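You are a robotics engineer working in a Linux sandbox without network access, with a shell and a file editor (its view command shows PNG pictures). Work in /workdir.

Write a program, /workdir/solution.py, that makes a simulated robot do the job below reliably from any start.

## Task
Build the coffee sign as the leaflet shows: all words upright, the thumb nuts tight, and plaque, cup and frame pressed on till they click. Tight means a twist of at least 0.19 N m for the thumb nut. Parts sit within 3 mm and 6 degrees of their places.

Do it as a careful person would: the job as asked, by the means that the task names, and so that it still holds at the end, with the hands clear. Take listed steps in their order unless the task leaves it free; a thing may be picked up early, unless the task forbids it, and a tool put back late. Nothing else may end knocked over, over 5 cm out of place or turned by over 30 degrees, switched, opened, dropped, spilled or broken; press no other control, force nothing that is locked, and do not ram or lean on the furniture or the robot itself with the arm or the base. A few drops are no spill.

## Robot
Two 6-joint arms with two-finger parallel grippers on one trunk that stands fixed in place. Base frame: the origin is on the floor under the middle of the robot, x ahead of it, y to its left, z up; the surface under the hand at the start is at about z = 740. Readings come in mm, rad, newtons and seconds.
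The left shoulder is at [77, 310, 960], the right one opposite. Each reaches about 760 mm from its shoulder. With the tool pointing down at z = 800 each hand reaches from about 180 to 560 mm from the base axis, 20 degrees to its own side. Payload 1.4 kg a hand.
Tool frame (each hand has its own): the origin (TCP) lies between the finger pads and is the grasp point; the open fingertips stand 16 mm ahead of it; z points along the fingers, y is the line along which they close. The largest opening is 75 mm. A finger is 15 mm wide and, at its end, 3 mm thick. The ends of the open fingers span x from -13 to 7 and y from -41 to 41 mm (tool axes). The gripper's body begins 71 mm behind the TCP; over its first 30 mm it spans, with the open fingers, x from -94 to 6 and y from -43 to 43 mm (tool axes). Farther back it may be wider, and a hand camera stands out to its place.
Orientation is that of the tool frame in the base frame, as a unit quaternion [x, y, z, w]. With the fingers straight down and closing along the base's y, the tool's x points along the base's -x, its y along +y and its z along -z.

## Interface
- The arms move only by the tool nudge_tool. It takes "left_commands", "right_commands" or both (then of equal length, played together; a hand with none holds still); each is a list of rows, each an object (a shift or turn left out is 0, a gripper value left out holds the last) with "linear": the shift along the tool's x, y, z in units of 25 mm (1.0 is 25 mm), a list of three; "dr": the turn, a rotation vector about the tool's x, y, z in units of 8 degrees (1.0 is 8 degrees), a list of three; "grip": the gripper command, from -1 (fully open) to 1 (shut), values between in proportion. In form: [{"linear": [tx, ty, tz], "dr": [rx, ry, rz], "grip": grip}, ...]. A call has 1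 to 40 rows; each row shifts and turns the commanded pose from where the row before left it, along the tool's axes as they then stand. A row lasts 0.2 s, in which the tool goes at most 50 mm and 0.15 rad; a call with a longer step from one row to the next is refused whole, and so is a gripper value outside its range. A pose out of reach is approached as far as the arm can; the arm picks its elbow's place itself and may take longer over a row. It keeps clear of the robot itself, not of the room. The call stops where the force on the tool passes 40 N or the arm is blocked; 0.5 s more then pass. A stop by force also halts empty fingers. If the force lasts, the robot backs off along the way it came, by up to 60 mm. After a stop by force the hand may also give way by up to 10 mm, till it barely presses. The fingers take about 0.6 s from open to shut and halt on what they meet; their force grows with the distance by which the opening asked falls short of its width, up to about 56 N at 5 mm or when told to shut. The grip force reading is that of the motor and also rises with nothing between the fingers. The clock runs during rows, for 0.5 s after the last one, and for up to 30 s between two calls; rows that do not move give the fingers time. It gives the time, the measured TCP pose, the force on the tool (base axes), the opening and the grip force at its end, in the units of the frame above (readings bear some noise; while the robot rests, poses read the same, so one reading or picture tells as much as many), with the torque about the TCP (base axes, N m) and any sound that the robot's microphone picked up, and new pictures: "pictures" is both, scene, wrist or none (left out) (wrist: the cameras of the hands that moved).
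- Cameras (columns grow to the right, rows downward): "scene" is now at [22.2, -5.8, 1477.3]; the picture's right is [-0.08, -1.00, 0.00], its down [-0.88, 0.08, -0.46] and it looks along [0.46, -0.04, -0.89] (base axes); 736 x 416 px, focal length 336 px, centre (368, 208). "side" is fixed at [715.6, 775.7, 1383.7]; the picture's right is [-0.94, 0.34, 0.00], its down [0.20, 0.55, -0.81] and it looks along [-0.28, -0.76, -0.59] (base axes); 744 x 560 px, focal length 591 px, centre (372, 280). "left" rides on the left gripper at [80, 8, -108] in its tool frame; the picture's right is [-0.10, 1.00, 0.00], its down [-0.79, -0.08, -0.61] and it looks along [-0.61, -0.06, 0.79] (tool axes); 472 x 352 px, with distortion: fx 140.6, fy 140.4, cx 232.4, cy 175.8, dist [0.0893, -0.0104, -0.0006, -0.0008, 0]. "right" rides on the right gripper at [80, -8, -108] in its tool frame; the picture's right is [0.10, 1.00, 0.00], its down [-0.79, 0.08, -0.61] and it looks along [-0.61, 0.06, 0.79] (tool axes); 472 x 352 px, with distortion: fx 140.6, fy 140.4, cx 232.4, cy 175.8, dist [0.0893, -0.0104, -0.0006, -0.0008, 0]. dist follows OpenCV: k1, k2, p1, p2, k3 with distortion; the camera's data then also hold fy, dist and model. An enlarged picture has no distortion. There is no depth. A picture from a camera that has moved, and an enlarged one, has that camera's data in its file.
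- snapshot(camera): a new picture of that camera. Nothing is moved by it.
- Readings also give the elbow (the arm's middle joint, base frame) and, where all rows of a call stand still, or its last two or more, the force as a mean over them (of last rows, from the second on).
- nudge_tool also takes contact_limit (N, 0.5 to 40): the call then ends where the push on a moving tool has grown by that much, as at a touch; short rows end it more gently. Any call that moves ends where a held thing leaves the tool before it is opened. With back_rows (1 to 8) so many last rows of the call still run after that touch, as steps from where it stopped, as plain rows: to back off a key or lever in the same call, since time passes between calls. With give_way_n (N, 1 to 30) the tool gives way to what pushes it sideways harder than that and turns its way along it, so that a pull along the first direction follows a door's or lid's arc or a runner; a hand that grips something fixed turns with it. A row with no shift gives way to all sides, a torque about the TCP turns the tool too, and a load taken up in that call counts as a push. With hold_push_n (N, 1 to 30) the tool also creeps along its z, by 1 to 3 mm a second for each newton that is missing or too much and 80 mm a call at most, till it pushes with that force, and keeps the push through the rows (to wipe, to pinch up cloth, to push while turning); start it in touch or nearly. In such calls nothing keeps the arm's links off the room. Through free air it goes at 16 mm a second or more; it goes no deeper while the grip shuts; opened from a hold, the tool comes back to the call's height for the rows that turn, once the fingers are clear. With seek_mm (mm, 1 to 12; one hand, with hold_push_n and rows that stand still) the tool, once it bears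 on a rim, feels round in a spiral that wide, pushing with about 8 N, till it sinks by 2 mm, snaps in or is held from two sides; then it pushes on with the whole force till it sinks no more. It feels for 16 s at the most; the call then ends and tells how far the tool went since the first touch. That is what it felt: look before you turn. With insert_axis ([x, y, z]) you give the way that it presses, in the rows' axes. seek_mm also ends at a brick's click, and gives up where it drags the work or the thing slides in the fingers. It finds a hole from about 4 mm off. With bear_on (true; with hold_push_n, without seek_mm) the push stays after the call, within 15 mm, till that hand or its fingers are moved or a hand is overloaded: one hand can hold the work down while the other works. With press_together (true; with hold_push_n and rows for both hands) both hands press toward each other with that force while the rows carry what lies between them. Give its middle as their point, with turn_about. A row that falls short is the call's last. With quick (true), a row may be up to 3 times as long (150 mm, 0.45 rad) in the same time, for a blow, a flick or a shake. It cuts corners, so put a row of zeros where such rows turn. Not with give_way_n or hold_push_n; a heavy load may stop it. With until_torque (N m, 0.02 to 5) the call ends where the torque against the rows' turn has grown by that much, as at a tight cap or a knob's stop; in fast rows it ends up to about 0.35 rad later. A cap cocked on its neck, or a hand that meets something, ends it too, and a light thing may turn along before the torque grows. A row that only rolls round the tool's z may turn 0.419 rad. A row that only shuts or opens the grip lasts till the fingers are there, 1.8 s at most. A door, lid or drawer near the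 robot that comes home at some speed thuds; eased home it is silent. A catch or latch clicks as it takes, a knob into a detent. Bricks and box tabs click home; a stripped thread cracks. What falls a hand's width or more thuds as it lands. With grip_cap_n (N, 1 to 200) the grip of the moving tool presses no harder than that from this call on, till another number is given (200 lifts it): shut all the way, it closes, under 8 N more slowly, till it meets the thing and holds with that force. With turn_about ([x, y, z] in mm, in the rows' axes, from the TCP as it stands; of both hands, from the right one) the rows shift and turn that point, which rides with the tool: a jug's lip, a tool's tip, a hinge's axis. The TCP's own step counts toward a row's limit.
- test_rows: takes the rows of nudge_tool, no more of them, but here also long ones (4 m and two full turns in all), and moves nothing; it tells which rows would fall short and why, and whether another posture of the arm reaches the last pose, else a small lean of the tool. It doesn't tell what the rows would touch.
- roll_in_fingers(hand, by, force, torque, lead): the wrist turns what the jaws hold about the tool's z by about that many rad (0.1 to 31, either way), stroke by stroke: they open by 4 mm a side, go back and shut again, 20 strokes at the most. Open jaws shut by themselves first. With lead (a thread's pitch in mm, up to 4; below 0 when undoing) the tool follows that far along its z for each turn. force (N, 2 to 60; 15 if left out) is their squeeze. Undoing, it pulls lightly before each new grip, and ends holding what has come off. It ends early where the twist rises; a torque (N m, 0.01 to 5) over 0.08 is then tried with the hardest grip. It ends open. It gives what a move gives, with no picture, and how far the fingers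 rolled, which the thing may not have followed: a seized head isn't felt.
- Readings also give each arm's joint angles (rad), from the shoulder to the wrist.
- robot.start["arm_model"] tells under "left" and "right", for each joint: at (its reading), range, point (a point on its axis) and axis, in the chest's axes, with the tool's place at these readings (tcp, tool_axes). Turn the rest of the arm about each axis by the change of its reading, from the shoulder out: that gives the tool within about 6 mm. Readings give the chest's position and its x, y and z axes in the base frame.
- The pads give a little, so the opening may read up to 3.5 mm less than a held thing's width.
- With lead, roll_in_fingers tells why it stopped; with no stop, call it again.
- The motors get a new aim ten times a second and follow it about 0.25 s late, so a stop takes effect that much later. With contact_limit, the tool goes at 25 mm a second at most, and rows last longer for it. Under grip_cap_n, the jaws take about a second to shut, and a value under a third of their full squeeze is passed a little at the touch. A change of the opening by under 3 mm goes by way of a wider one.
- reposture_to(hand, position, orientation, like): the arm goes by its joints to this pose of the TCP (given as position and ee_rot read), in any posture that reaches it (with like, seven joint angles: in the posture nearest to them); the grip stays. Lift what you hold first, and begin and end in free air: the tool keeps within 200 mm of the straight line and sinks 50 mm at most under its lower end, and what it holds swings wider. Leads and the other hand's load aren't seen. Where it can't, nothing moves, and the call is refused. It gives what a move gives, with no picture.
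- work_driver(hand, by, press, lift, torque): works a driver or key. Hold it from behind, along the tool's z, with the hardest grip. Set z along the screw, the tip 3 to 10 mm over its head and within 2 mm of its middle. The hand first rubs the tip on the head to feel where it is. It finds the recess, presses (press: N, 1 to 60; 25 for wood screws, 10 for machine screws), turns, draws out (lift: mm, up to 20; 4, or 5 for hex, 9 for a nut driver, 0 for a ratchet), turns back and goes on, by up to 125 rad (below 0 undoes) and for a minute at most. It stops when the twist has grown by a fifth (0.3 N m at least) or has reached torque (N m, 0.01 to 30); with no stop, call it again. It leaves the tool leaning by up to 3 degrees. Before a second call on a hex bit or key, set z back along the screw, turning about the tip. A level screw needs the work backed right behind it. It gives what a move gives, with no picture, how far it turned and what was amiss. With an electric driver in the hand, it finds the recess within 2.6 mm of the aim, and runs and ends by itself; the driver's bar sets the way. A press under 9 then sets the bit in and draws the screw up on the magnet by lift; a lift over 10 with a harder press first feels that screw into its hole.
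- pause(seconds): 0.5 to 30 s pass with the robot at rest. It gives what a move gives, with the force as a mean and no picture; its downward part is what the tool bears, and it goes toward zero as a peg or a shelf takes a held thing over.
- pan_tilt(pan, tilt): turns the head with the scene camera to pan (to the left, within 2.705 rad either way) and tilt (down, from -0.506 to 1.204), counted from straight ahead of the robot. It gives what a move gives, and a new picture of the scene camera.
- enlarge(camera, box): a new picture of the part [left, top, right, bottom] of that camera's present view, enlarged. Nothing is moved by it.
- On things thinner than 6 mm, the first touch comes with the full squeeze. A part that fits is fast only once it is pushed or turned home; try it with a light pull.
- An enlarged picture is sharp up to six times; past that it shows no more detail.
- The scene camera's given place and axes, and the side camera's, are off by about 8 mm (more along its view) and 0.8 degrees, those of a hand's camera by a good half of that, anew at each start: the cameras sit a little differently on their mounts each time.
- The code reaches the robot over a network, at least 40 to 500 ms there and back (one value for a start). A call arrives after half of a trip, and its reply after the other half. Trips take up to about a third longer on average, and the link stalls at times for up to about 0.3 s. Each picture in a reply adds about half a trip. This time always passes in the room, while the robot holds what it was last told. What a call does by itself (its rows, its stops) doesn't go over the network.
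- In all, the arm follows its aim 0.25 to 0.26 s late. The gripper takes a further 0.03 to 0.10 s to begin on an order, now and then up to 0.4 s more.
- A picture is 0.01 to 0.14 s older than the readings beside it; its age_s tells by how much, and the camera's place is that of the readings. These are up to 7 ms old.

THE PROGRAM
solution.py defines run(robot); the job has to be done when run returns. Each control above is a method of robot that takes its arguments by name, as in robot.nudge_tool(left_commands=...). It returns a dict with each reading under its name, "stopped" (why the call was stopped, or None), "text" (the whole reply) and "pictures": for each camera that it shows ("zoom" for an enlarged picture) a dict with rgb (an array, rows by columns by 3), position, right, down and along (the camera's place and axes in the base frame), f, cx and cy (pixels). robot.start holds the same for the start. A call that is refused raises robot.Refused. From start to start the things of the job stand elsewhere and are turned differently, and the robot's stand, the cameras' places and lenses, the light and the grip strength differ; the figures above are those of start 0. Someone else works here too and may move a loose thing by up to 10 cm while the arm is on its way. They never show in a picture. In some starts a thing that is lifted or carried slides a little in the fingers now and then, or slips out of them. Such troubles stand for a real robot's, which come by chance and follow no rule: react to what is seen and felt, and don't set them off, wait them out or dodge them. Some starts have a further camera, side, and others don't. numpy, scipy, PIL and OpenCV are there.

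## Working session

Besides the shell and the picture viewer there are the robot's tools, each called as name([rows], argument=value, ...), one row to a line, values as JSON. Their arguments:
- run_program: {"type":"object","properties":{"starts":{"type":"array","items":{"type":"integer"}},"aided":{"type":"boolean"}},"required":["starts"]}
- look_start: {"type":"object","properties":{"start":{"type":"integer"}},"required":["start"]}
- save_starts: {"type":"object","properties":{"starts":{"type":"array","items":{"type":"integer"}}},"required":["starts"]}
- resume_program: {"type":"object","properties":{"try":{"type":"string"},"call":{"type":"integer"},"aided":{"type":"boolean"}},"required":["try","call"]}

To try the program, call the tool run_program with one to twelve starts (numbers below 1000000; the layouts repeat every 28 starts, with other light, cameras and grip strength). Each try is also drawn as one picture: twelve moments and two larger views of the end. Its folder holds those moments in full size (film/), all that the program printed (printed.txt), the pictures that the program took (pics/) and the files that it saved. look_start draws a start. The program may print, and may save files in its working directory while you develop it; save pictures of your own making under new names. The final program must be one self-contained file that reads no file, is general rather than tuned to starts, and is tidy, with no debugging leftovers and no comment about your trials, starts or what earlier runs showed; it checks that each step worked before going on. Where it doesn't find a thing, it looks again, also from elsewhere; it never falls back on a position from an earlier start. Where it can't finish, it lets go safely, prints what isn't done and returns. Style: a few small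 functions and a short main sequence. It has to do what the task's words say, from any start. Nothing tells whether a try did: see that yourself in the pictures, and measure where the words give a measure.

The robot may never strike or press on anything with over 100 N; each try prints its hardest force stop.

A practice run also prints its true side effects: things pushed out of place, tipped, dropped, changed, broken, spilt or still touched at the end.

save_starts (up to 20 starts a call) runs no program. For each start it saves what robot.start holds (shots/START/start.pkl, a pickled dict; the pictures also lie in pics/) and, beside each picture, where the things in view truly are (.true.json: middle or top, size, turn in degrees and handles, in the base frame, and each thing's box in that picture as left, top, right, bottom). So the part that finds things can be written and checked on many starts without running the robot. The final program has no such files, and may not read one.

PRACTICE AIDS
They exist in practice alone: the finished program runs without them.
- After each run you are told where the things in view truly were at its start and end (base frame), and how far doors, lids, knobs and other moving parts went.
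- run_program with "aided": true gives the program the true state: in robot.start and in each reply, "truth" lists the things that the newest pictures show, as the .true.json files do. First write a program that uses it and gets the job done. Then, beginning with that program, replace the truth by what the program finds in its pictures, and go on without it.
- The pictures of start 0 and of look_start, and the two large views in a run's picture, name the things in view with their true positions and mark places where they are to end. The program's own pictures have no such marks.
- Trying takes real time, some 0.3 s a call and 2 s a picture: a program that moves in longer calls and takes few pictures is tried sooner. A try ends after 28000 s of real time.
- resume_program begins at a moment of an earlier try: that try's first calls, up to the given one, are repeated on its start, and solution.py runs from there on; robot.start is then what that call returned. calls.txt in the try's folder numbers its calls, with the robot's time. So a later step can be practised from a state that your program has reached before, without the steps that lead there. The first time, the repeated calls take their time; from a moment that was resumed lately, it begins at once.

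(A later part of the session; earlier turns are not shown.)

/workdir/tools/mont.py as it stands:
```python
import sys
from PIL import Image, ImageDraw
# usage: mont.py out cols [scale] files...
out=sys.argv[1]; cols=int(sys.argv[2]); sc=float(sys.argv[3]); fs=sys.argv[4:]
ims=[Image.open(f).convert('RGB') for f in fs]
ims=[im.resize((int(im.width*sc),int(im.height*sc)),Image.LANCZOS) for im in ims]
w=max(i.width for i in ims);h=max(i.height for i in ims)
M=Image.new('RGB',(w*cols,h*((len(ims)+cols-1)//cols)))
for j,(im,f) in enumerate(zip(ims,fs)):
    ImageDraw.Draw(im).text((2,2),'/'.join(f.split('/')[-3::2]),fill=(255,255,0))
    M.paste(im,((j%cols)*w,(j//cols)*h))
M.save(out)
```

```bash
cd /workdir && p=runs/045_start204/pics; python3 tools/mont.py /tmp/m.png 3 0.8 $p/769_zoom.png $p/773_zoom.png $p/778_zoom.png $p/792_scene.png $p/800_zoom.png $p/809_scene.png; sed -n 420,800p solution.py
```

```text
    def support(self, body):
        """The share of the visible edges of a body, and of what rides on it, that the pictures confirm."""
        traces = [t for t in self.traces if t.body.rides_on(body)]
        return sum(t.match(1.0)[1] @ t.span for t in traces) / (sum(t.span.sum() for t in traces) + 10)

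    def quality(self, body):
        """Half the support, half how much of the body's outline has the right colours, its sides counting alike."""
        shares = np.zeros((2, 4))
        for t in self.traces:
            if t.body.rides_on(body):
                x, y, _ = (body.shape.upper + body.shape.lower)[t.seen].T
                sides, spans = (np.arctan2(y, x) * 2 / np.pi).round().astype(int) % 4, t.span * (t.shade != PLAIN)
                shares += np.bincount(sides, spans * (t.match(1.2)[1] > 0.75), 4), np.bincount(sides, spans, 4)
        return (self.support(body) + np.average(shares[0] / (shares[1] + 1), weights=np.clip(shares[1], 1, 20))) / 2

    def covariance(self, body):
        k = 6 * self.free.index(body)
        return np.linalg.inv(self.information)[k:k + 6, k:k + 6]


def spread(shift, turn):
    """The covariance of a pose that may be off by so many mm and degrees."""
    return np.diag(np.r_[np.ones(3) * shift, np.ones(3) * turn * DEG] ** 2)


def sliding(shift, turn):
    """The spread of a thing that lies flat on the table."""
    return spread((shift, shift, 0.001), (0.0001, 0.0001, turn))


# ---------------------------------------------------------------- kinematics

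SPARE_OPENING = 9.0
FINGERS_DOWN = np.diag([-1.0, 1, -1, 1])
JOINT_AXES = np.eye(3)[[2, 1, 1, 1, 0, 2]]
LINKS = np.array([(20, 0, 0), (0, 0, 264), (245, 0, 60), (0, 0, -74), (0, 0, 0), (-44, 0, -166.3)])
JOINT_RANGES = np.array([(-2.0, 2.0), (-1.53, 2.05), (-1.05, 1.48), (-3.1, -0.035), (-1.53, 1.53), (-2.05, 2.05)])


def shoulder(side):
    return np.array([60, 300.0 * side, 960])


def link_poses(side, joints):
    """The frames of the six joints and of the tool. side is 1 for the left arm, -1 for the right."""
    frames, T = [], pose(shoulder(side))
    for axis, link, angle in zip(JOINT_AXES, LINKS, joints):
        frames.append(T @ pose(turn=axis * angle))
        T = frames[-1] @ pose(link)
    return frames + [T @ FINGERS_DOWN]


def joints_for(side, tools):
    """The joint angles for one tool pose or an array of them; out of reach, the elbow is straight."""
    wrist = tools[..., :3, :] @ (-44, 0, -166.3, 1) - shoulder(side)
    swing = np.arctan2(wrist[..., 1], wrist[..., 0])
    x, y, z = np.moveaxis(tools[..., :3, :3] * (-1, 1, -1), (-2, -1), (0, 1))
    x, y = np.cos(swing) * x + np.sin(swing) * y, np.cos(swing) * y - np.sin(swing) * x
    pitch = np.arctan2(x[2], z[2])
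    out, up = length(wrist[..., :2]) - 20 + 74 * np.sin(pitch), wrist[..., 2] + 74 * np.cos(pitch)
    upper, fore = length(LINKS[1:3])
    bend = np.arccos(np.clip((out ** 2 + up ** 2 - upper ** 2 - fore ** 2) / (2 * upper * fore), -1, 1))
    lift = np.arctan2(out, up) - np.arctan2(fore * np.sin(bend), upper + fore * np.cos(bend))
    elbow = bend - np.arctan2(LINKS[2, 0], LINKS[2, 2])
    return np.stack([swing, lift, elbow, pitch - lift - elbow, -np.arcsin(np.clip(y[2], -1, 1)),
                     np.arctan2(y[0], y[1])], -1)


def leeway(joints):
    """How far the joint nearest to its end is from there; below zero the pose is out of reach."""
    return np.minimum(joints - JOINT_RANGES[:, 0], JOINT_RANGES[:, 1] - joints).min(-1)


def finger_shapes(sign):
    """A finger's tip and the rest of it, with the pad at y = 0."""
    def solid(*levels):
        return np.vstack([prism(rectangle(back, 6.5, 0, sign * thick), z) for z, back, thick in levels]), FINGER
    return (Shape([solid((16, -4, 2.2), (-2, -21, 5.5))], spacing=1.0),
            Shape([solid((-2, -22, 6.5), (-42, -66, 31)), solid((-40, -93, 32), (-71, -93, 32))], spacing=9.0))


FINGERS = {sign: finger_shapes(sign) for sign in (-1, 1)}
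PALM = Shape([(prism(rectangle(-94, 6, -46, 46), -56, -100), DARK), (prism(circle(-44, 0, 32, 8), -100, -170), DARK)],
             spacing=9.0)
STALK = Shape([(apply(pose((80, 0, -108), (0, -0.66, 0)), prism(rectangle(-14, 14, -22, 22), -28, 2)), DARK),
               (prism(rectangle(-20, 80, -12, 12), -112, -128), DARK)], spacing=9.0)
SHOULDERS = Shape([(prism(rectangle(0, 162, -420, 420), 825, 875), DARK),
                   *((prism(circle(*shoulder(side)[:2], 55), 875, 1100), DARK) for side in (-1, 1))], spacing=99.0)
LIMBS = {2: Shape([(prism(rectangle(-25, 275, -30, 30), 30, 88), DARK)], spacing=99.0),
         4: Shape([(prism(circle(0, 0, 40, 8), -50, 70), DARK)], spacing=99.0)}


def hand_points(opening):
    """Points all over the hand, in the tool's axes."""
    fingers = [shape.points[::every] + (0, sign * opening / 2, 0)
               for sign, shapes in FINGERS.items() for shape, every in zip(shapes, (4, 1))]
    return np.vstack([*fingers, PALM.points[::3], STALK.points[::2]])


class Grips:
    """The ways to set the fingers on a thing: tool poses in the thing's axes, and what each costs.

    places tell where the fingertips may go, the best first. The hand may lean by some angles about an axis,
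    as a rule the line along which the fingers close, so that their pads stay upright.
    """

    def __init__(self, width, places, yaws=range(0, 360, 30), axis=(0, 1, 0),
                 leans=(28, 22, 12, 0, -10, -20, -29, -37, -44)):
        poses, costs = [], []
        for (x, y, z), yaw, lean in itertools.product(places, yaws, leans):
            tool = pose(turn=np.multiply(axis, lean * DEG)) @ FINGERS_DOWN @ pose((-1, 0, -11))
            lowest = min(apply(tool, tip.corners)[:, 2].min() for tip, _ in FINGERS.values())
            poses.append(flat(x, y, yaw * DEG, z - lowest) @ tool)
            costs.append((lean / 25) ** 2 + (length(np.subtract((x, y), places[0][:2])) / 30) ** 2)
        self.poses, self.costs = np.array(poses), np.array(costs)
        self.width, self.opening = width, width + SPARE_OPENING if width else 0


def along(*offsets, height=2.0):
    return [(0, 0, height)] + [(sign * offset, 0, height) for offset in offsets for sign in (-1, 1)]


GRIPS = {TAG: Grips(56, [(0, y, 2) for y in (0, 20, -20, -40)], (-90, 90)),
         NUT: Grips(NUT_WIDTH, along(height=4.5)),
         NUT_ON_RIM: Grips(NUT_WIDTH, [(0, -2, 8)], (-90, 90), leans=(32, 20, 0, -20, -37, -50)),
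         NUT_UPSIDE_DOWN: Grips(NUT_WIDTH, along(), leans=(28, 12, 0, -20, -37, -48)),
         PLAQUE: Grips(24, along(25, 50), (0, 180)),
         CUP: Grips(26, [(0, -2, 2)], (0, 180)),
         LONG_RAIL: Grips(15, along(30, 60, 90), (0, 180)),
         SHORT_RAIL: Grips(15, along(30, 60), (0, 180))}
HANDLES = [Grips(6, [(*STUDS[1], BOARD_TOP + 3)]), Grips(6, [(*SNAP_PEGS[9], BOARD_TOP + 1)])]
OVER_PEGS = {shape: [Grips(0, [(x, 0, THICK + 2)]) for x in pegs]
             for shape, pegs in {CUP: (0,), PLAQUE: (-45, 45), **RAIL_HOLES}.items()}


# ---------------------------------------------------------------- cameras and arms

DETOUR = np.array([0.009, 0, 0, 0, 0.02, 0.02])     # takes up the slack of the joints that a descent leaves still


class Camera(Body):
    def __init__(self, robot, name, picture, local, parent=None):
        super().__init__(local, parent=parent, name=name)
        self.robot, self.f = robot, picture["f"]
        self.centre, self.size = np.array([picture["cx"], picture["cy"]]), np.array(picture["rgb"].shape[1::-1])

    def enlarge(self, rays):
        """An enlarged view that holds these directions, each given as (right, down) per unit of depth."""
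        pixels = np.clip(self.f * np.array(rays) + self.centre, 0, self.size)
        size = self.size * max(*np.ptp(pixels, axis=0) / self.size, 1 / 6)
        low = np.clip((pixels.min(0) + pixels.max(0) - size) / 2, 0, self.size - size)
        box = [round(edge) for edge in (*low, *(low + size))]
        return View(self.robot.enlarge(camera=self.name, box=box)["pictures"]["zoom"], self)

    def view_of(self, points, margin):
        """An enlarged view that holds these points, with a margin in mm."""
        p = apply(inv(self.pose), points)
        return self.enlarge(np.vstack([(p[:, :2] + m) / np.maximum(p[:, 2:], 20) for m in (-margin, margin)]))


class Arm:
    """One arm: its readings, what pictures have told about their errors, and its moves.

    tool.pose is where the tool truly is, read is where the robot thinks it is, aim is where it was told to go.
    """

    def __init__(self, robot, hand, clicks):
        self.robot, self.hand, self.side, self.clicks = robot, hand, 1 if hand == "left" else -1, clicks
        self.errors = np.zeros(18)      # of the joints' zeros, the shoulder's pose and the tool's pose
        self.doubt = linalg.block_diag(np.eye(6) * (2 * DEG) ** 2, spread(9, 0.9), spread(1.5, 0.6))
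        self.play = np.eye(4)
        self.tool = Body(np.eye(4))
        self.jaws = {sign: Body(np.eye(4), parent=self.tool) for sign in FINGERS}
        self.tips, self.hull = ([Body(np.eye(4), FINGERS[sign][k], jaw) for sign, jaw in self.jaws.items()]
                                for k in (0, 1))
        self.hull += [Body(np.eye(4), PALM, self.tool), *self.tips]
        self.take(robot.start)
        self.aim, self.parked = self.read, False
        self.held, self.grasp = None, None      # a part, and its pose in the hand
        picture = robot.start["pictures"][hand]
        self.camera = Camera(robot, hand, picture, inv(self.read) @ camera_pose(picture), self.tool)

    def take(self, reply):
        position, turn, self.opening, self.force, self.torque = (
            np.array(reply[f"{self.hand}_{key}"]) for key in ("position", "ee_rot", "opening", "ft_force", "ft_torque"))
        self.reply, self.read = reply, pose(position, Rotation.from_quat(turn).as_rotvec())
        self.tool.local = self.links()[-1] @ self.play
        self.clicks += re.findall("snap|pop", "".join(re.findall("heard.*", reply["text"])))
        for sign, jaw in self.jaws.items():
            jaw.local = pose((0, sign * self.opening / 2, 0))

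    def grip_number(self):
        """Which of the held part's grips is nearest to how it sits in the hand."""
        return length(length((GRIPS[self.held.shape].poses - inv(self.grasp)) * (60, 60, 60, 1))).argmin()

    def footing(self):
        place = pose(shoulder(self.side))
        return place @ untwist(self.errors[6:12]) @ inv(place)

    def links(self):
        """Where the joints and the tool truly are, as far as the errors are known."""
        frames = link_poses(self.side, joints_for(self.side, self.read) + self.errors[:6])
        return self.footing() @ np.array([*frames[:-1], frames[-1] @ untwist(self.errors[12:])])

    def limbs(self):
        """What else of the arm hides things from the head's camera."""
        return [Body(self.tool.pose, STALK)] + [Body(self.links()[k], shape) for k, shape in LIMBS.items()]

    def joints_at(self, targets):
        """What the joints read when the tool truly is at a pose, or at each of an array of poses."""
        tools = inv(self.footing()) @ targets @ inv(untwist(self.errors[12:]) @ self.play)
        return joints_for(self.side, tools) - self.errors[:6]

    def aim_for(self, target):
        return link_poses(self.side, self.joints_at(target))[-1]

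    def forecast(self):
        """How the tool's pose depends on the errors, and its covariance."""
        *joints, tool = self.links()
        by_joint = [adjoint(inv(tool) @ joint)[:, 3:] @ axis for joint, axis in zip(joints, JOINT_AXES)]
        slopes = np.column_stack([*by_joint, adjoint(inv(tool) @ pose(shoulder(self.side))), np.eye(6)])
        return slopes, slopes @ self.doubt @ slopes.T + spread(0.9, 0.2)

    def learn(self, covariance):
        """Improves the errors from the tool's pose as a picture has just set it."""
        seen, (slopes, expected) = self.tool.local, self.forecast()
        gain = self.doubt @ slopes.T @ inv(expected)
        self.errors = self.errors + gain @ twist(inv(self.links()[-1]) @ seen)
        self.doubt = self.doubt - gain @ (expected - covariance) @ gain.T
        self.play = inv(self.links()[-1]) @ seen

    def send(self, rows, **options):
        """Plays rows; tells whether they ran to their end."""
        for first in range(0, len(rows), 40):
            self.take(self.robot.nudge_tool(**{self.hand + "_commands": rows[first:first + 40]}, **options))
            if self.reply["stopped"] or "out of reach" in self.reply["text"]:
                self.aim = self.read
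                if self.held and self.opening < GRIPS[self.held.shape].width - 5:
                    raise Failure(f"the {self.held.name} slipped out of the fingers")
                return False
        return True

    def follow(self, aims, **options):
        aims = [aim for a, b in itertools.pairwise([self.aim, *aims]) for aim in between(a, b, 45, 0.145)]
        steps = [twist(inv(a) @ b) for a, b in itertools.pairwise([self.aim, *aims])]
        self.aim, self.parked = aims[-1], False
        return self.send([{"linear": (s[:3] / 25).tolist(), "dr": (s[3:] / (8 * DEG)).tolist()} for s in steps],
                         **options)

    def glide(self, target, pace=10.0):
        """Moves the tool along a straight line, by pace mm a row."""
        return self.follow(between(self.aim, self.aim_for(target), pace, 0.1))

    def route(self, corners):
        """Aims, one for each row, that lead straight through these sets of joint angles."""
        aims, pace = [], 20 if self.held else 36
        for a, b in itertools.pairwise(corners):
            rough = [link_poses(self.side, joints)[-1] for joints in np.linspace(a, b, 6)]
            steps = np.array([twist(inv(p) @ q) for p, q in itertools.pairwise(rough)])
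            count = int(5 * max(length(steps[:, :3]).max() / pace, length(steps[:, 3:]).max() / 0.13)) + 1
            aims += [link_poses(self.side, joints)[-1] for joints in np.linspace(a, b, count + 1)[1:]]
        return aims

    def trim(self, share):
        """Makes later moves allow for a share of what the tool now misses its aim by."""
        self.aim = self.aim @ untwist(share * twist(inv(self.aim) @ self.read))

    def settle(self, target, tolerance=0.4):
        """Brings the tool to a target in free air, always from above and from one side, for the joints' friction."""
        if leeway(self.joints_at(target)) < -0.01:
            raise Failure(f"the work has got out of the {self.hand} hand's reach")
        aim = self.aim_for(target)
        aside = [link_poses(self.side, joints_for(self.side, raised(aim, 8)) + share * DETOUR)[-1]
                 for share in (1, 1, 0.6, 0.3)]
        for _ in range(7):
            self.follow([raised(self.aim, max(aim[2, 3] + 8 - self.aim[2, 3], 0)), *aside,
                         *(raised(aim, height) for height in np.linspace(8, 0, 6))])
            off = (self.tool.pose - target)[:3, 3] * (1, 1, 0.4)
            if length(off) < tolerance and length(twist(inv(self.tool.pose) @ target)[3:]) < tolerance * DEG:
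                break
            self.trim(0.7 if length(off) < 1.5 else 1)

    def open_to(self, width):
        self.send([{"grip": float(np.clip(1 - width / 37.5, -1, 1))}])


# ---------------------------------------------------------------- the table from above

CELL, MAP_CORNER, MAP_SIZE = 2.0, np.array([0.0, -800.0]), (480, 800)
HOVER = TABLE + 70      # the tool's height at which the fingers and their load clear all of the kit


def hovering(tools):
    """A tool pose, or each of an array, lifted clear of the kit."""
    lifted = tools.copy()
    lifted[..., 2, 3] = np.maximum(tools[..., 2, 3], HOVER)
    return lifted


def cells(points):
    """The index, into a map of the table, of the cells under some points."""
    index = np.clip(((points[..., :2] - MAP_CORNER) / CELL).round().astype(int), 0, np.subtract(MAP_SIZE, 1))
    return index[..., 0], index[..., 1]


def stamp(grid, points, value):
    """Sets the cells within the convex hull of some points."""
    rows, columns = cells(points)
    cv2.fillConvexPoly(grid, cv2.convexHull(np.int32([columns, rows]).T.copy()), float(value))


def height_map(things):
    grid = np.full(MAP_SIZE, TABLE, np.float32)
    solids = [apply(thing.pose, corners) for thing in things for corners in thing.shape.solids]
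    for corners in sorted(solids, key=lambda c: c[:, 2].max()):
        stamp(grid, corners, corners[:, 2].max())
    return grid


def footprints(things, margin=0):
    grid = np.zeros(MAP_SIZE, np.uint8)
    for thing in things:
        stamp(grid, apply(thing.pose, thing.shape.corners), 1)
    return grown(grid, margin) > 0


def clear_of(things, body):
    return not footprints(things)[cells(apply(body.pose, 0.6 * body.shape.points))].any()


def resting(shape, place, heights):
    """The pose in which a shape, let down at a place, comes to rest on a map of heights."""
    under = ndimage.binary_erosion(footprints([Body(place, shape)]))
    spots = np.c_[np.argwhere(under) * CELL + MAP_CORNER - place[:2, 3], np.ones(under.sum())]
    dx, dy, z = optimize.linprog((0, 0, 1), -spots, -heights[under], bounds=[(-0.5, 0.5)] * 2 + [(TABLE, None)]).x
    return pose((*place[:2, 3], z), (dy, -dx, 0)) @ flat(0, 0, yaw_of(place), 0)


def grown(grid, margin):
    size = 2 * round(margin / CELL) + 1
    return cv2.dilate(grid, cv2.getStructuringElement(cv2.MORPH_ELLIPSE, (size, size)))


def headroom(heights, poses, points):
    """For each of an array of poses, how far points that ride on it stay above a map of heights."""
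    places = points @ np.swapaxes(poses[..., :3, :3], -1, -2) + poses[..., None, :3, 3]
    return (places[..., 2] - heights[cells(places)]).min(-1)


# ---------------------------------------------------------------- finding things

# What a guess at a shape may turn out to be: the shape, a further turn in degrees, and an allowance for faint edges.
READINGS = {BOARD: [(BOARD, 0, 0), (BOARD, 180, 0)],
            TAG: [(TAG, 0, 0), (TAG, 180, 0)],
            CUP: [(CUP, yaw, 0) for yaw in range(0, 360, 90)],
            NUT: [(NUT, 0, 0), (NUT_UPSIDE_DOWN, 0, 0.08), *((NUT_ON_RIM, yaw, -0.04) for yaw in range(0, 360, 20))]}


def colours_at(views, points):
    """The colours that the views, blended, show at a two-dimensional array of points, and where any shows them."""
    image, total = 0, 0
    for view in views:
        pixels = view.project(points)
        weight = np.maximum(np.minimum(pixels - 1, view.size - 2 - pixels), 0).prod(-1, keepdims=True)
        image, total = image + weight * sample(view.image, pixels), total + weight
    return np.float32(image / (total + 1e-9)), total[..., 0] > 0


class Overview:
    """Pictures from above, joined into maps of edges and of what stands out from the table."""

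    def __init__(self, views, height=THICK):
        ground = np.moveaxis(np.indices(MAP_SIZE), 0, -1) * CELL + MAP_CORNER
        image, shown = colours_at(views, np.dstack([ground, np.full(MAP_SIZE, TABLE + height)]))
        self.views, image, shown = views, cv2.GaussianBlur(image, (0, 0), 0.7), ndimage.minimum_filter(shown, 7)
        dx, dy = np.gradient(np.log(image + 12), axis=(0, 1))
        slopes = np.float32([length(dx * np.cos(a) + dy * np.sin(a)) * shown for a in np.arange(12) * np.pi / 12])
        self.contrast = slopes.max(0)
        self.edges = np.tanh(np.maximum(np.roll(slopes, 6, axis=0) - slopes, 0) / 0.08)
        warm, light = warmth(image), lightness(image)
```

```bash
cd /workdir && sed -n 800,1230p solution.py
```

```text
        warm, light = warmth(image), lightness(image)
        self.warm = np.clip((warm - ndimage.grey_opening(warm, 37) - 0.04) / 0.1, 0, 1)
        self.light = np.clip((light - ndimage.uniform_filter(light, 31)) / 0.15, 0, 1)

    def fill(self, shape):
        """A map of where the colours are those of a shape."""
        return {BOARD: 1 - self.light, PLAQUE: self.light, NUT: np.maximum(self.warm, self.light)}.get(shape, self.warm)

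    def standing(self, body, known):
        """How much a body looks like a thing that lies on the plain table, rather than like a detail of another."""
        around = footprints([body], 30) & ~footprints([body, *known], 12)
        inside = self.fill(body.shape)[ndimage.binary_erosion(footprints([body]))]
        return 0.7 * inside.sum() / (inside.size + 1) - 0.45 * (self.contrast[around] > 0.1).sum() / (around.sum() + 1)

    def guesses(self, shape, area):
        """Poses within an area at which the outline of a shape's top lies on edges, the likeliest first."""
        rim = np.flatnonzero((shape.upper[:, 2] > 0.99) & (abs(shape.lower[:, 2]) < 0.1) & (shape.solid >= 0))
        sparse = np.cumsum(1 / (shape.lower[rim] @ shape.lower[rim].T > 0.8).sum(1) ** 0.6)
        rim = rim[np.searchsorted(sparse, np.linspace(0, sparse[-1], 36))]
        (rows, columns), pad = ndimage.find_objects(np.uint8(area))[0], 90
        maps = np.pad([*self.edges, self.fill(shape)], ((0, 0), (pad, pad), (pad, pad)))

        def mean_under(points, layers):
            shifts = (points[:, :2] / CELL).round().astype(int) + pad
            return sum(maps[k, i:, j:][rows, columns] for k, (i, j) in zip(layers, shifts)) / len(shifts)

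        scores, yaws = np.zeros((2, *MAP_SIZE), np.float32)
        for yaw in np.arange(0, np.pi * (2 if shape in (TAG, CUP) else 1), 3.2 / length(shape.outline).max()):
            points, steps = (apply(flat(0, 0, yaw, 0), vectors[rim]) for vectors in (shape.points, shape.steps))
            ways = (np.arctan2(steps[:, 1], steps[:, 0]) * 12 / np.pi).round().astype(int) % 12
            inside = (0.82 if shape is BOARD else 0.7) * points[::4]
            score = mean_under(points, ways) * (0.3 + mean_under(inside, [-1] * len(inside)))
            yaws[rows, columns][score > scores[rows, columns]] = yaw
            scores[rows, columns] = np.maximum(scores[rows, columns], score)
        peaks = np.argwhere((scores == ndimage.maximum_filter(scores, 9)) & (scores > 0.3) & area)
        for peak in peaks[np.argsort(-scores[tuple(peaks.T)])]:
            yield flat(*(peak * CELL + MAP_CORNER), yaws[tuple(peak)])

    def verify(self, shape, guess, known, riders=()):
        """Fits a shape, with the things that ride on it, near a guess. Returns how well it fits, and its body."""
        body = Body(guess, shape)
        bodies = [body, *(Body(rider.local, rider.shape, body) for rider in riders)]
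        doubt = spread((6, 6, 10), (1, 1, 8)) if shape is BOARD else sliding(6, 8)
        quality = Fit(self.views, bodies, {body: doubt}, known, reach=10).quality(body)
        body.local = self.at_height(body.local, TABLE)
        return quality, body

    def at_height(self, place, z):
        """A place laid flat and moved along the line of sight to a height."""
        ray = (place - self.views[0].camera.pose)[:3, 3]
        return flat(*(place[:2, 3] + ray[:2] * (z - place[2, 3]) / ray[2]), yaw_of(place), z)

    def identify(self, shape, guess, known, riders):
        """The best of the readings of a guess: its quality and its body."""
        trials = [(*self.verify(form, guess @ flat(0, 0, yaw * DEG, 0), known, riders), allowance)
                  for form, yaw, allowance in READINGS.get(shape, [(shape, 0, 0)])]
        return max(((quality + allowance, body) for quality, body, allowance in trials), key=lambda pair: pair[0])

    def sightlines(self, things):
        """The directions in which the edges of some things are seen."""
        eye = self.views[0].camera.pose[:3, 3]
        return unit(np.vstack([apply(t.pose, t.shape.points[t.shape.edges_seen(apply(inv(t.pose), eye))[0]]) - eye
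                               for t in things]))

    def perched(self, shape, known):
        """Qualities and bodies for a shape that may have fallen on the known things, and lie there aslant."""
        heights, explained = height_map(known), KDTree(self.sightlines(known))

        def is_new(body):
            return (explained.query(self.sightlines([body]))[0] > 0.003).mean() > 0.5

        higher = Overview(self.views, THICK + 18)
        guesses = (raised(guess, 18) for guess in higher.guesses(shape, footprints(known, 30)))
        for guess in itertools.islice((guess for guess in guesses if is_new(Body(guess, shape))), 6):
            body = self.identify(shape, guess, [], ())[1]
            for reach in (16, 8):
                places = [self.at_height(body.local, TABLE + z) for z in range(38, 0, -3)]
                rests = [resting(body.shape, place, heights) for place in places]
                body.local = rests[np.argmin(abs(np.subtract(rests, places)[:, 2, 3]))]
                quality = Fit(self.views, [body], {body: spread((4, 4, 1), (2, 2, 5))}, known, reach).quality(body)
            if is_new(body):
                yield quality, body

    def find(self, things, area, known, expected, riders):
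        """Bodies for things of one shape: where they were last seen, or else within an area.

        They lie clear of the known things, or on top of these or of those that are expected but not yet found.
        """
        shape, count, found, chosen = things[0].shape, len(things), [], []
        last = [flat(*thing.local[:2, 3], yaw_of(thing.local)) for thing in things if thing.local[2, 3] > TABLE / 2]
        for guess in itertools.chain(last, self.guesses(shape, area & ~footprints(known, 8))):
            if not footprints([body for quality, body in found if quality > CERTAIN], 4)[cells(guess[:, 3])]:
                found.append(self.identify(shape, guess, known, riders))
            if sum(quality > CERTAIN for quality, _ in found) == count or len(found) > 4 * count + 8:
                break
        found = [(quality, body) for quality, body in found if clear_of(known, body)]
        if last and known and sum(quality > CERTAIN for quality, _ in found) < count:
            found += [(quality - 0.12, body) for quality, body in self.perched(shape, known + expected)]
        for quality, body in sorted(found, key=lambda pair: -pair[0] - self.standing(pair[1], known)):
            if quality > SEEN and clear_of(chosen, body):
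                chosen.append(body)
        return chosen[:count]

    def clutter(self, things):
        """Heights for what else stands on the table: patches of dense, bold edges, the taller the wider they are."""
        contrast = self.contrast * ~footprints(things, 18)
        contrast[:footprints(things).any(1).argmax()] = 0       # in front of the kit the table ends
        bold = np.uint8(ndimage.uniform_filter(np.float32(contrast > 0.3), 25) > 0.12)
        busy = (contrast > 0.1) * grown(bold, 66)
        solid = (1 - grown(1 - grown(busy, 36), 36)) * ~footprints(things, 14)
        depth = CELL * cv2.distanceTransform(solid, cv2.DIST_L2, 3)
        depth *= grown(np.uint8(depth > 30), 50)
        return TABLE + np.clip(np.minimum(3 * (depth - 3), 16 + 1.5 * depth), 0, 200)


def reassign(things, costs):
    """Deals the poses of like things out anew; costs has a row for each thing and a column for each pose."""
    poses = [things[k].local for k in optimize.linear_sum_assignment(np.reshape(costs, [len(things)] * 2))[1]]
    for thing, local in zip(things, poses):
        thing.local = local


def read_tags(views, tags, bodies):
    """Which of the tags each body is: FF has letters lighter than its ground, and EE is the reddest."""
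    face, looks = np.dstack([*np.mgrid[-25:25, -45:25], np.full((50, 70), TAG_THICK)]), []
    for body in bodies:
        colours = colours_at(views, apply(body.pose, face))[0]
        light, (red, green, _) = lightness(colours), np.median(colours, (0, 1)) + 1
        looks.append({"CO tag": 0, "FF tag": 5 * (light.mean() - np.median(light)), "EE tag": red / green - 1.33})
    return [tags[k] for k in optimize.linear_sum_assignment([[-look[tag.name] for tag in tags] for look in looks])[1]]


def read_plaque(views, plaque):
    """Turns the plaque's pose round if its words run the other way."""
    ways = [plaque.local, plaque.local @ flat(0, 0, np.pi, 0)]
    spots = prism(PLAQUE_INK, THICK)[:, None] + prism(circle(0, 0, 1, 8), 0)
    plaque.local = min(ways, key=lambda way: lightness(colours_at(views, apply(way, spots))[0]).mean())


# ---------------------------------------------------------------- keeping track of things

WIDE = [(-1.25, -1.2), (1.25, 0.66)]       # the part of a hand camera's view that shows the table
CERTAIN, SURE, SEEN = 0.8, 0.68, 0.45     # shares of a thing's edges that a picture has to confirm


class Part(Body):
    """A part of the sign: loose without a parent, else in a hand or on the board."""

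    def __init__(self, name, shape, seats):
        super().__init__(np.eye(4), shape, name=name)
        self.upright, self.seats, self.done = shape, seats, False


class Bench:
    """The arms, the kit and what is known of the table. things lists those of the kit whose places are known."""

    def __init__(self, robot):
        self.clicks = []        # what has been heard of the part in work: it snaps in, and may pop out again
        self.robot, self.arms = robot, [Arm(robot, hand, self.clicks) for hand in ("left", "right")]
        self.board, self.parts, self.things = Body(np.eye(4), BOARD, name="board"), [Part(*p) for p in PARTS], []
        self.head = Camera(robot, "scene", robot.start["pictures"]["scene"], np.eye(4), Body(np.eye(4)))
        self.fixtures = height_map([Body(np.eye(4), SHOULDERS)])     # heights of what is not part of the kit
        self.tabletop = np.zeros(MAP_SIZE, bool)
        self.retries, self.rail_fell = 0, False

    def loose(self, shape=None):
        return [part for part in self.parts
                if part in self.things and part.parent is None and shape in (None, part.shape)]

    def heights(self, without=None):
        return np.maximum(height_map([thing for thing in self.things if thing is not without]), self.fixtures)

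    def way(self, arm, target, most_draw):
        """Joint angles that lead to a pose, the hand drawn in and lifted as far as it takes to clear everything."""
        heights, points = grown(self.heights(without=arm.held), 16), hand_points(arm.opening)
        if arm.held:
            points = np.r_[points, apply(arm.held.local, arm.held.shape.points[::4])]
        if apply(target, points)[:, 2].min() < TABLE + 15:
            raise Failure(f"the {arm.hand} hand or its load would meet the table")
        start, end = joints_for(arm.side, arm.aim), arm.joints_at(target)
        ways = []
        for draw in np.minimum((0.02, 0.05, 0.1, 0.17, 0.25, 0.35, 0.5, 0.75), most_draw):
            over = np.clip([start, end] + draw * np.array([0, -1, 0.4, 0.6, 0, 0]), *(JOINT_RANGES + (0.02, -0.02)).T)
            room = headroom(heights, np.array(arm.route(np.linspace(*over, 12))), points).min()
            ways.append((room, [start, *over, end]))
            if room > 25:
                break
        return max(ways, key=lambda way: way[0])[1]

    def travel(self, arm, target):
        """Takes a hand to a pose. Where the way is cut short it sets out anew, at last without drawing the hand in."""
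        for most_draw in (1, 1, 0.17, 0):
            arm.play, arm.aim = np.eye(4), arm.read
            if arm.follow(arm.route(self.way(arm, target, most_draw))):
                return
            if arm.reply["stopped"]:
                raise Failure(f"the {arm.hand} arm was stopped on its way")
        if length((arm.tool.pose - target)[:3, 3]) > 40:
            raise Failure(f"the {arm.hand} hand does not get to its place")

    def park(self, arm):
        if not arm.parked:
            x, yaw, z = (310, 0, 960) if arm.held else (135, 70 * DEG, 990)     # a load has to clear the shoulder
            self.travel(arm, flat(x, 505 * arm.side, yaw * arm.side, z) @ FINGERS_DOWN)
            arm.parked = True

    def visit(self, arm, target):
        """Takes a hand to a pose with the other one out of the way."""
        self.park(self.arms[arm is self.arms[0]])
        self.travel(arm, target)

    def look(self, arm, doubts=(), close_up=None, from_above=None):
        """Fits the hand and all things to a picture from the hand.

        doubts holds the covariances of things that may be off; of the points close_up the hand takes a further
        picture, and the head of the points from_above.
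        """
        views, screens, doubt = [arm.camera.enlarge(WIDE)], arm.hull, arm.forecast()[1]
        free = {thing: sliding(0.5, 0.5) for thing in self.things if thing.parent is None}
        if close_up is not None:
            views.append(arm.camera.view_of(close_up, 12))
        if from_above is not None:
            views.append(self.head.view_of(from_above, 25))
            views[-1].screens, free[self.head] = arm.limbs(), spread(0.3, 0.05)
        if np.trace(doubt[:3, :3]) > 12:
            for share in (1, 0.3):
                search(views[0], self.things, arm.tool, share * doubt, screens)
        fit = self.best_fit(views, free | {arm.tool: doubt}, dict(doubts), screens)
        if all(fit.support(thing) > SEEN for thing in doubts):
            arm.learn(fit.covariance(arm.tool))
        for thing in doubts:
            if fit.support(thing) < SEEN:
                raise Failure(f"the {thing.name} is not where it should be")
        return fit

    def best_fit(self, views, free, doubts, screens):
        """Fits from the expected poses, then more and more widely while things are left in doubt."""
        priors, trials = {body: body.local for body in free | doubts}, []
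        for width, reach, roam, enough in ((1, 7, 0, 0.93), (6, 18, 0, SURE), (4, 7, 12, 0)):
            restore_poses(priors)
            for thing, doubt in doubts.items() if roam else ():
                search(views[0], self.things, thing, roam * doubt, screens)
            fit = Fit(views, self.things, free | {thing: width * doubts[thing] for thing in doubts}, screens, reach)
            qualities = [fit.quality(thing) for thing in doubts]
            trials.append((sum(qualities) - 0.025 * len(trials), fit, {body: body.local for body in priors}))
            if all(quality > enough for quality in qualities):
                break
        _, fit, poses = max(trials, key=lambda trial: trial[0])
        restore_poses(poses)
        return fit

    def calibrate(self, arm):
        """Finds where the camera sits on the hand, from the fingertips, and then how the arm's readings err."""
        x, y = self.board.pose[:2, 3]
        stands = [flat(0.3 * x + ahead, 0.3 * y + aside * arm.side, yaw * DEG * arm.side, TABLE + height) @ FINGERS_DOWN
                  for ahead, aside, yaw, height in [(220, 260, 0, 110), (320, 200, -95, 100), (200, 30, -10, 120)]]
        views = []
        for stand in stands:
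            self.visit(arm, stand)
            views.append(arm.camera.view_of(np.vstack([apply(t.pose, t.shape.corners) for t in arm.tips]), 14))
        given, trials = arm.camera.local, []
        for view in views:
            arm.camera.local = given
            search(view, arm.tips, arm.camera, spread(4, 0.01))
            fit = Fit(views, arm.tips, {arm.camera: spread(4, 0.01)}, arm.hull, reach=4)
            trials.append((sum(map(fit.support, arm.tips)), arm.camera.local))
        arm.camera.local = max(trials, key=lambda trial: trial[0])[1]
        for stand in reversed(stands):
            self.visit(arm, stand)
            self.look(arm)


# ---------------------------------------------------------------- surveying

def viewpoints(bench):
    """Sets of pictures of the table: from the head, from the head turned aside, and from each hand."""
    for pan in (0, 0.3, -0.3):
        bench.head.parent.local = camera_pose(bench.robot.pan_tilt(pan=pan, tilt=1.03)["pictures"]["scene"])
        yield [bench.head.enlarge([(u, v), (u + 0.6, v + 0.34)]) for u in (-0.8, -0.27, 0.26) for v in (-0.3, 0)]
    for arm in bench.arms if bench.board in bench.things else ():
        bench.visit(arm, flat(260, 260 * arm.side, 0, TABLE + 220) @ FINGERS_DOWN)
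        bench.look(arm)
        yield [arm.camera.enlarge([(u, v), (u + 1.1, v + 0.8)]) for u in (-1.05, -0.05) for v in (-0.85, -0.15)]


def recognise(bench, views):
    """Adds to the known things those that are missing and show in these pictures."""
    overview, board = Overview(views), bench.board
    area = np.zeros(MAP_SIZE, np.uint8)
    stamp(area, rectangle(160, 840, -660, 660), 1)
    area = (area > 0) & (bench.fixtures < TABLE + 20)
    for shape in (BOARD, TAG, LONG_RAIL, PLAQUE, SHORT_RAIL, CUP, NUT):
        missing = [thing for thing in (board, *bench.parts)
                   if thing.shape is shape and thing.parent is None and thing not in bench.things]
        riders = [part for part in bench.parts if part.parent in missing]
        expected = [part for part in bench.parts if part not in bench.things and abs(part.pose[2, 3] - TABLE) < 0.5]
        found = overview.find(missing, area, bench.things, expected, riders) if missing else []
        if found and shape is TAG:
            missing = read_tags(views, missing, found)
        for thing, body in zip(missing, found):
            thing.local, thing.shape = body.pose, body.shape
            bench.things += [thing, *riders]
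        if board not in bench.things:
            return
        if shape in (BOARD, NUT) and views[0].camera is bench.head:
            doubts = {thing: sliding(3, 2) if bench.tabletop.any() else sliding(40, 4)
                      for thing in (board, *bench.loose())}
            Fit(views, bench.things, {bench.head: spread(8, 0.8), **doubts}, reach=14 if shape is BOARD else 5)
            overview = Overview(views)
        if found and shape is PLAQUE:
            read_plaque(views, *missing)


def holes_on_top(bench, rail):
    """Whether the head sees dark spots on a rail where its holes would be if it lay upside down."""
    for arm in bench.arms:
        bench.park(arm)
    view, dips = bench.head.view_of(apply(rail.pose, rail.shape.corners), 25), []
    for x in RAIL_HOLES[rail.shape]:
        patch = np.dstack([*np.mgrid[x - 18:x + 19, -5:6], np.full((37, 11), THICK)])
        profile = lightness(colours_at([view], apply(rail.pose, patch))[0]).mean(1)
        dips.append((ndimage.grey_closing(profile, 13) - profile).max())
    return np.mean(dips) > 0.25


def survey(bench):
    """Draws the arms aside and finds the board and all loose parts anew."""
    for arm in bench.arms:
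        bench.park(arm)
    held = [arm.held for arm in bench.arms if arm.held]
    for part in bench.loose():
        part.shape = part.upright
    bench.things = []
    for views in viewpoints(bench):
        recognise(bench, views)
        if bench.things and not bench.tabletop.any():
            hull = np.zeros(MAP_SIZE, np.uint8)
            stamp(hull, np.vstack([apply(thing.pose, thing.shape.corners) for thing in bench.things]), 1)
            bench.tabletop = grown(hull, 10) > 0
            bench.fixtures = np.maximum(bench.fixtures, Overview(views, 0).clutter(bench.things))
        if len(bench.things + held) > len(bench.parts):
            break
    bench.things += held


# ---------------------------------------------------------------- choosing hands, grips and places

BLOCKED = 1000.0
WORK_DISTANCE = 445.0


def reach_costs(bench, grips, places):
    """What it costs to hold a thing at each of some places, by each arm (rows) and each grip (columns).

    The costs are shaken up when a step keeps failing, so that it is tried in other ways.
    """
    tools = places[..., None, :, :] @ grips.poses
    room = np.stack([leeway(arm.joints_at(np.array([tools, hovering(tools)]))).min(0) for arm in bench.arms], -2)
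    shake = np.random.default_rng(bench.retries).uniform(0, 1.5 * max(bench.retries - 1, 0), room.shape[-2:])
    return np.where(room > 0.04, grips.costs + shake + (np.maximum(0.4 - room, 0) / 0.18) ** 2, BLOCKED)


def grip_costs(bench, thing, places, grips=None):
    """As reach_costs, with more where the hand comes near other things."""
    grips, heights = grips or GRIPS[thing.shape], bench.heights(without=None if thing is bench.board else thing)
    tools, points = places[..., None, :, :] @ grips.poses, hand_points(grips.opening)
    crowding = sum(cost * (headroom(grown(grid, margin), tools, points) < 0.3) for grid, margin, cost
                   in ((heights, 0, BLOCKED), (heights, 2, 4), (heights, 6, 1), (bench.fixtures, 30, 3)))
    return reach_costs(bench, grips, places) + crowding[..., None, :]


def seat_costs(bench, part):
    """The same at each of a part's seats, where a good posture counts more."""
    return 3 * grip_costs(bench, part, bench.board.pose @ part.seats)


def cheapest(bench, thing, costs):
    """The arm and the number of the grip with the least cost."""
    arm, grip = np.unravel_index(costs.argmin(), costs.shape)
    if costs[arm, grip] >= BLOCKED:
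        raise Failure(f"no hand can get at the {thing.name}")
    return bench.arms[arm], grip


def gaps_at(bench, thing, places, keep_clear=0):
    """How much free table a thing would have around it at each of some places."""
    taken = np.uint8((bench.heights(without=thing) > TABLE + 1) | ~bench.tabletop) | keep_clear
    room = CELL * cv2.distanceTransform(1 - taken, cv2.DIST_L2, 3)
    return headroom(TABLE - room, places, np.vstack([thing.shape.points[::every] * (share, share, 0)
                                                     for share, every in ((1, 5), (0.6, 9), (0.2, 19))]))


def tipping_costs(bench, rail, places):
    """What it costs to tip a rail over at each of some places: the wrist lies low beside it and needs open table."""
    berth = np.mgrid[-150:151:20, -330:0:20, 0:1, 1:2].reshape(4, -1)
    heights = grown(bench.heights(without=rail), 10)[cells(np.swapaxes(places @ berth, 1, 2))]
    return 6 * (heights - TABLE).mean(1) + reach_costs(bench, GRIPS[rail.shape], places).min((1, 2))


def stopover(bench, thing, here, there, keep_clear=0, tipped=np.eye(4)):
    """Where best to lay a thing down, flat or tipped, given what each grip costs here and at its goal.

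    Returns the cost of the whole way, the costs of the first leg, and the place.
    """
    points = MAP_CORNER + CELL * 8 * np.argwhere(bench.tabletop[::8, ::8])
    turns = np.array([flat(0, 0, yaw) for yaw in np.arange(0, 1 if thing.shape is NUT else 360, 22.5) * DEG])
    spots = (np.array([flat(x, y, z=0) for x, y in points])[:, None] @ (turns @ tipped)).reshape(-1, 4, 4)
    gaps = gaps_at(bench, thing, spots, keep_clear)
    free = np.random.default_rng(0).permutation(np.flatnonzero(gaps > 7))[:2500]
    if not len(free):
        raise Failure(f"there is no room to lay the {thing.name} down")
    spots, tightness = spots[free], (np.maximum(25 - gaps[free], 0) / 12) ** 2
    if thing.shape in RAIL_HOLES and tipped[2, 2] < 1:
        tightness += tipping_costs(bench, thing, spots @ inv(tipped))

    def whole_way(costs):
        onward = np.minimum((costs + there).min((1, 2)), 80 + np.minimum(costs.min(2), 40).sum(1))
        return (here + costs).min((1, 2)) + onward + tightness

    near = np.argsort(whole_way(reach_costs(bench, GRIPS[thing.shape], spots)))[:100]
    spots, tightness = spots[near], tightness[near]
    costs = grip_costs(bench, thing, spots)
    best = whole_way(costs).argmin()
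    return whole_way(costs)[best], here + costs[best], spots[best]


def best_rake(bench, part):
    """How shut fingers, set behind a part, best slide it to where it can be grasped.

    Returns the arm, the tool's pose on the part, and the pose that the part would end at if there were no gap.
    """
```

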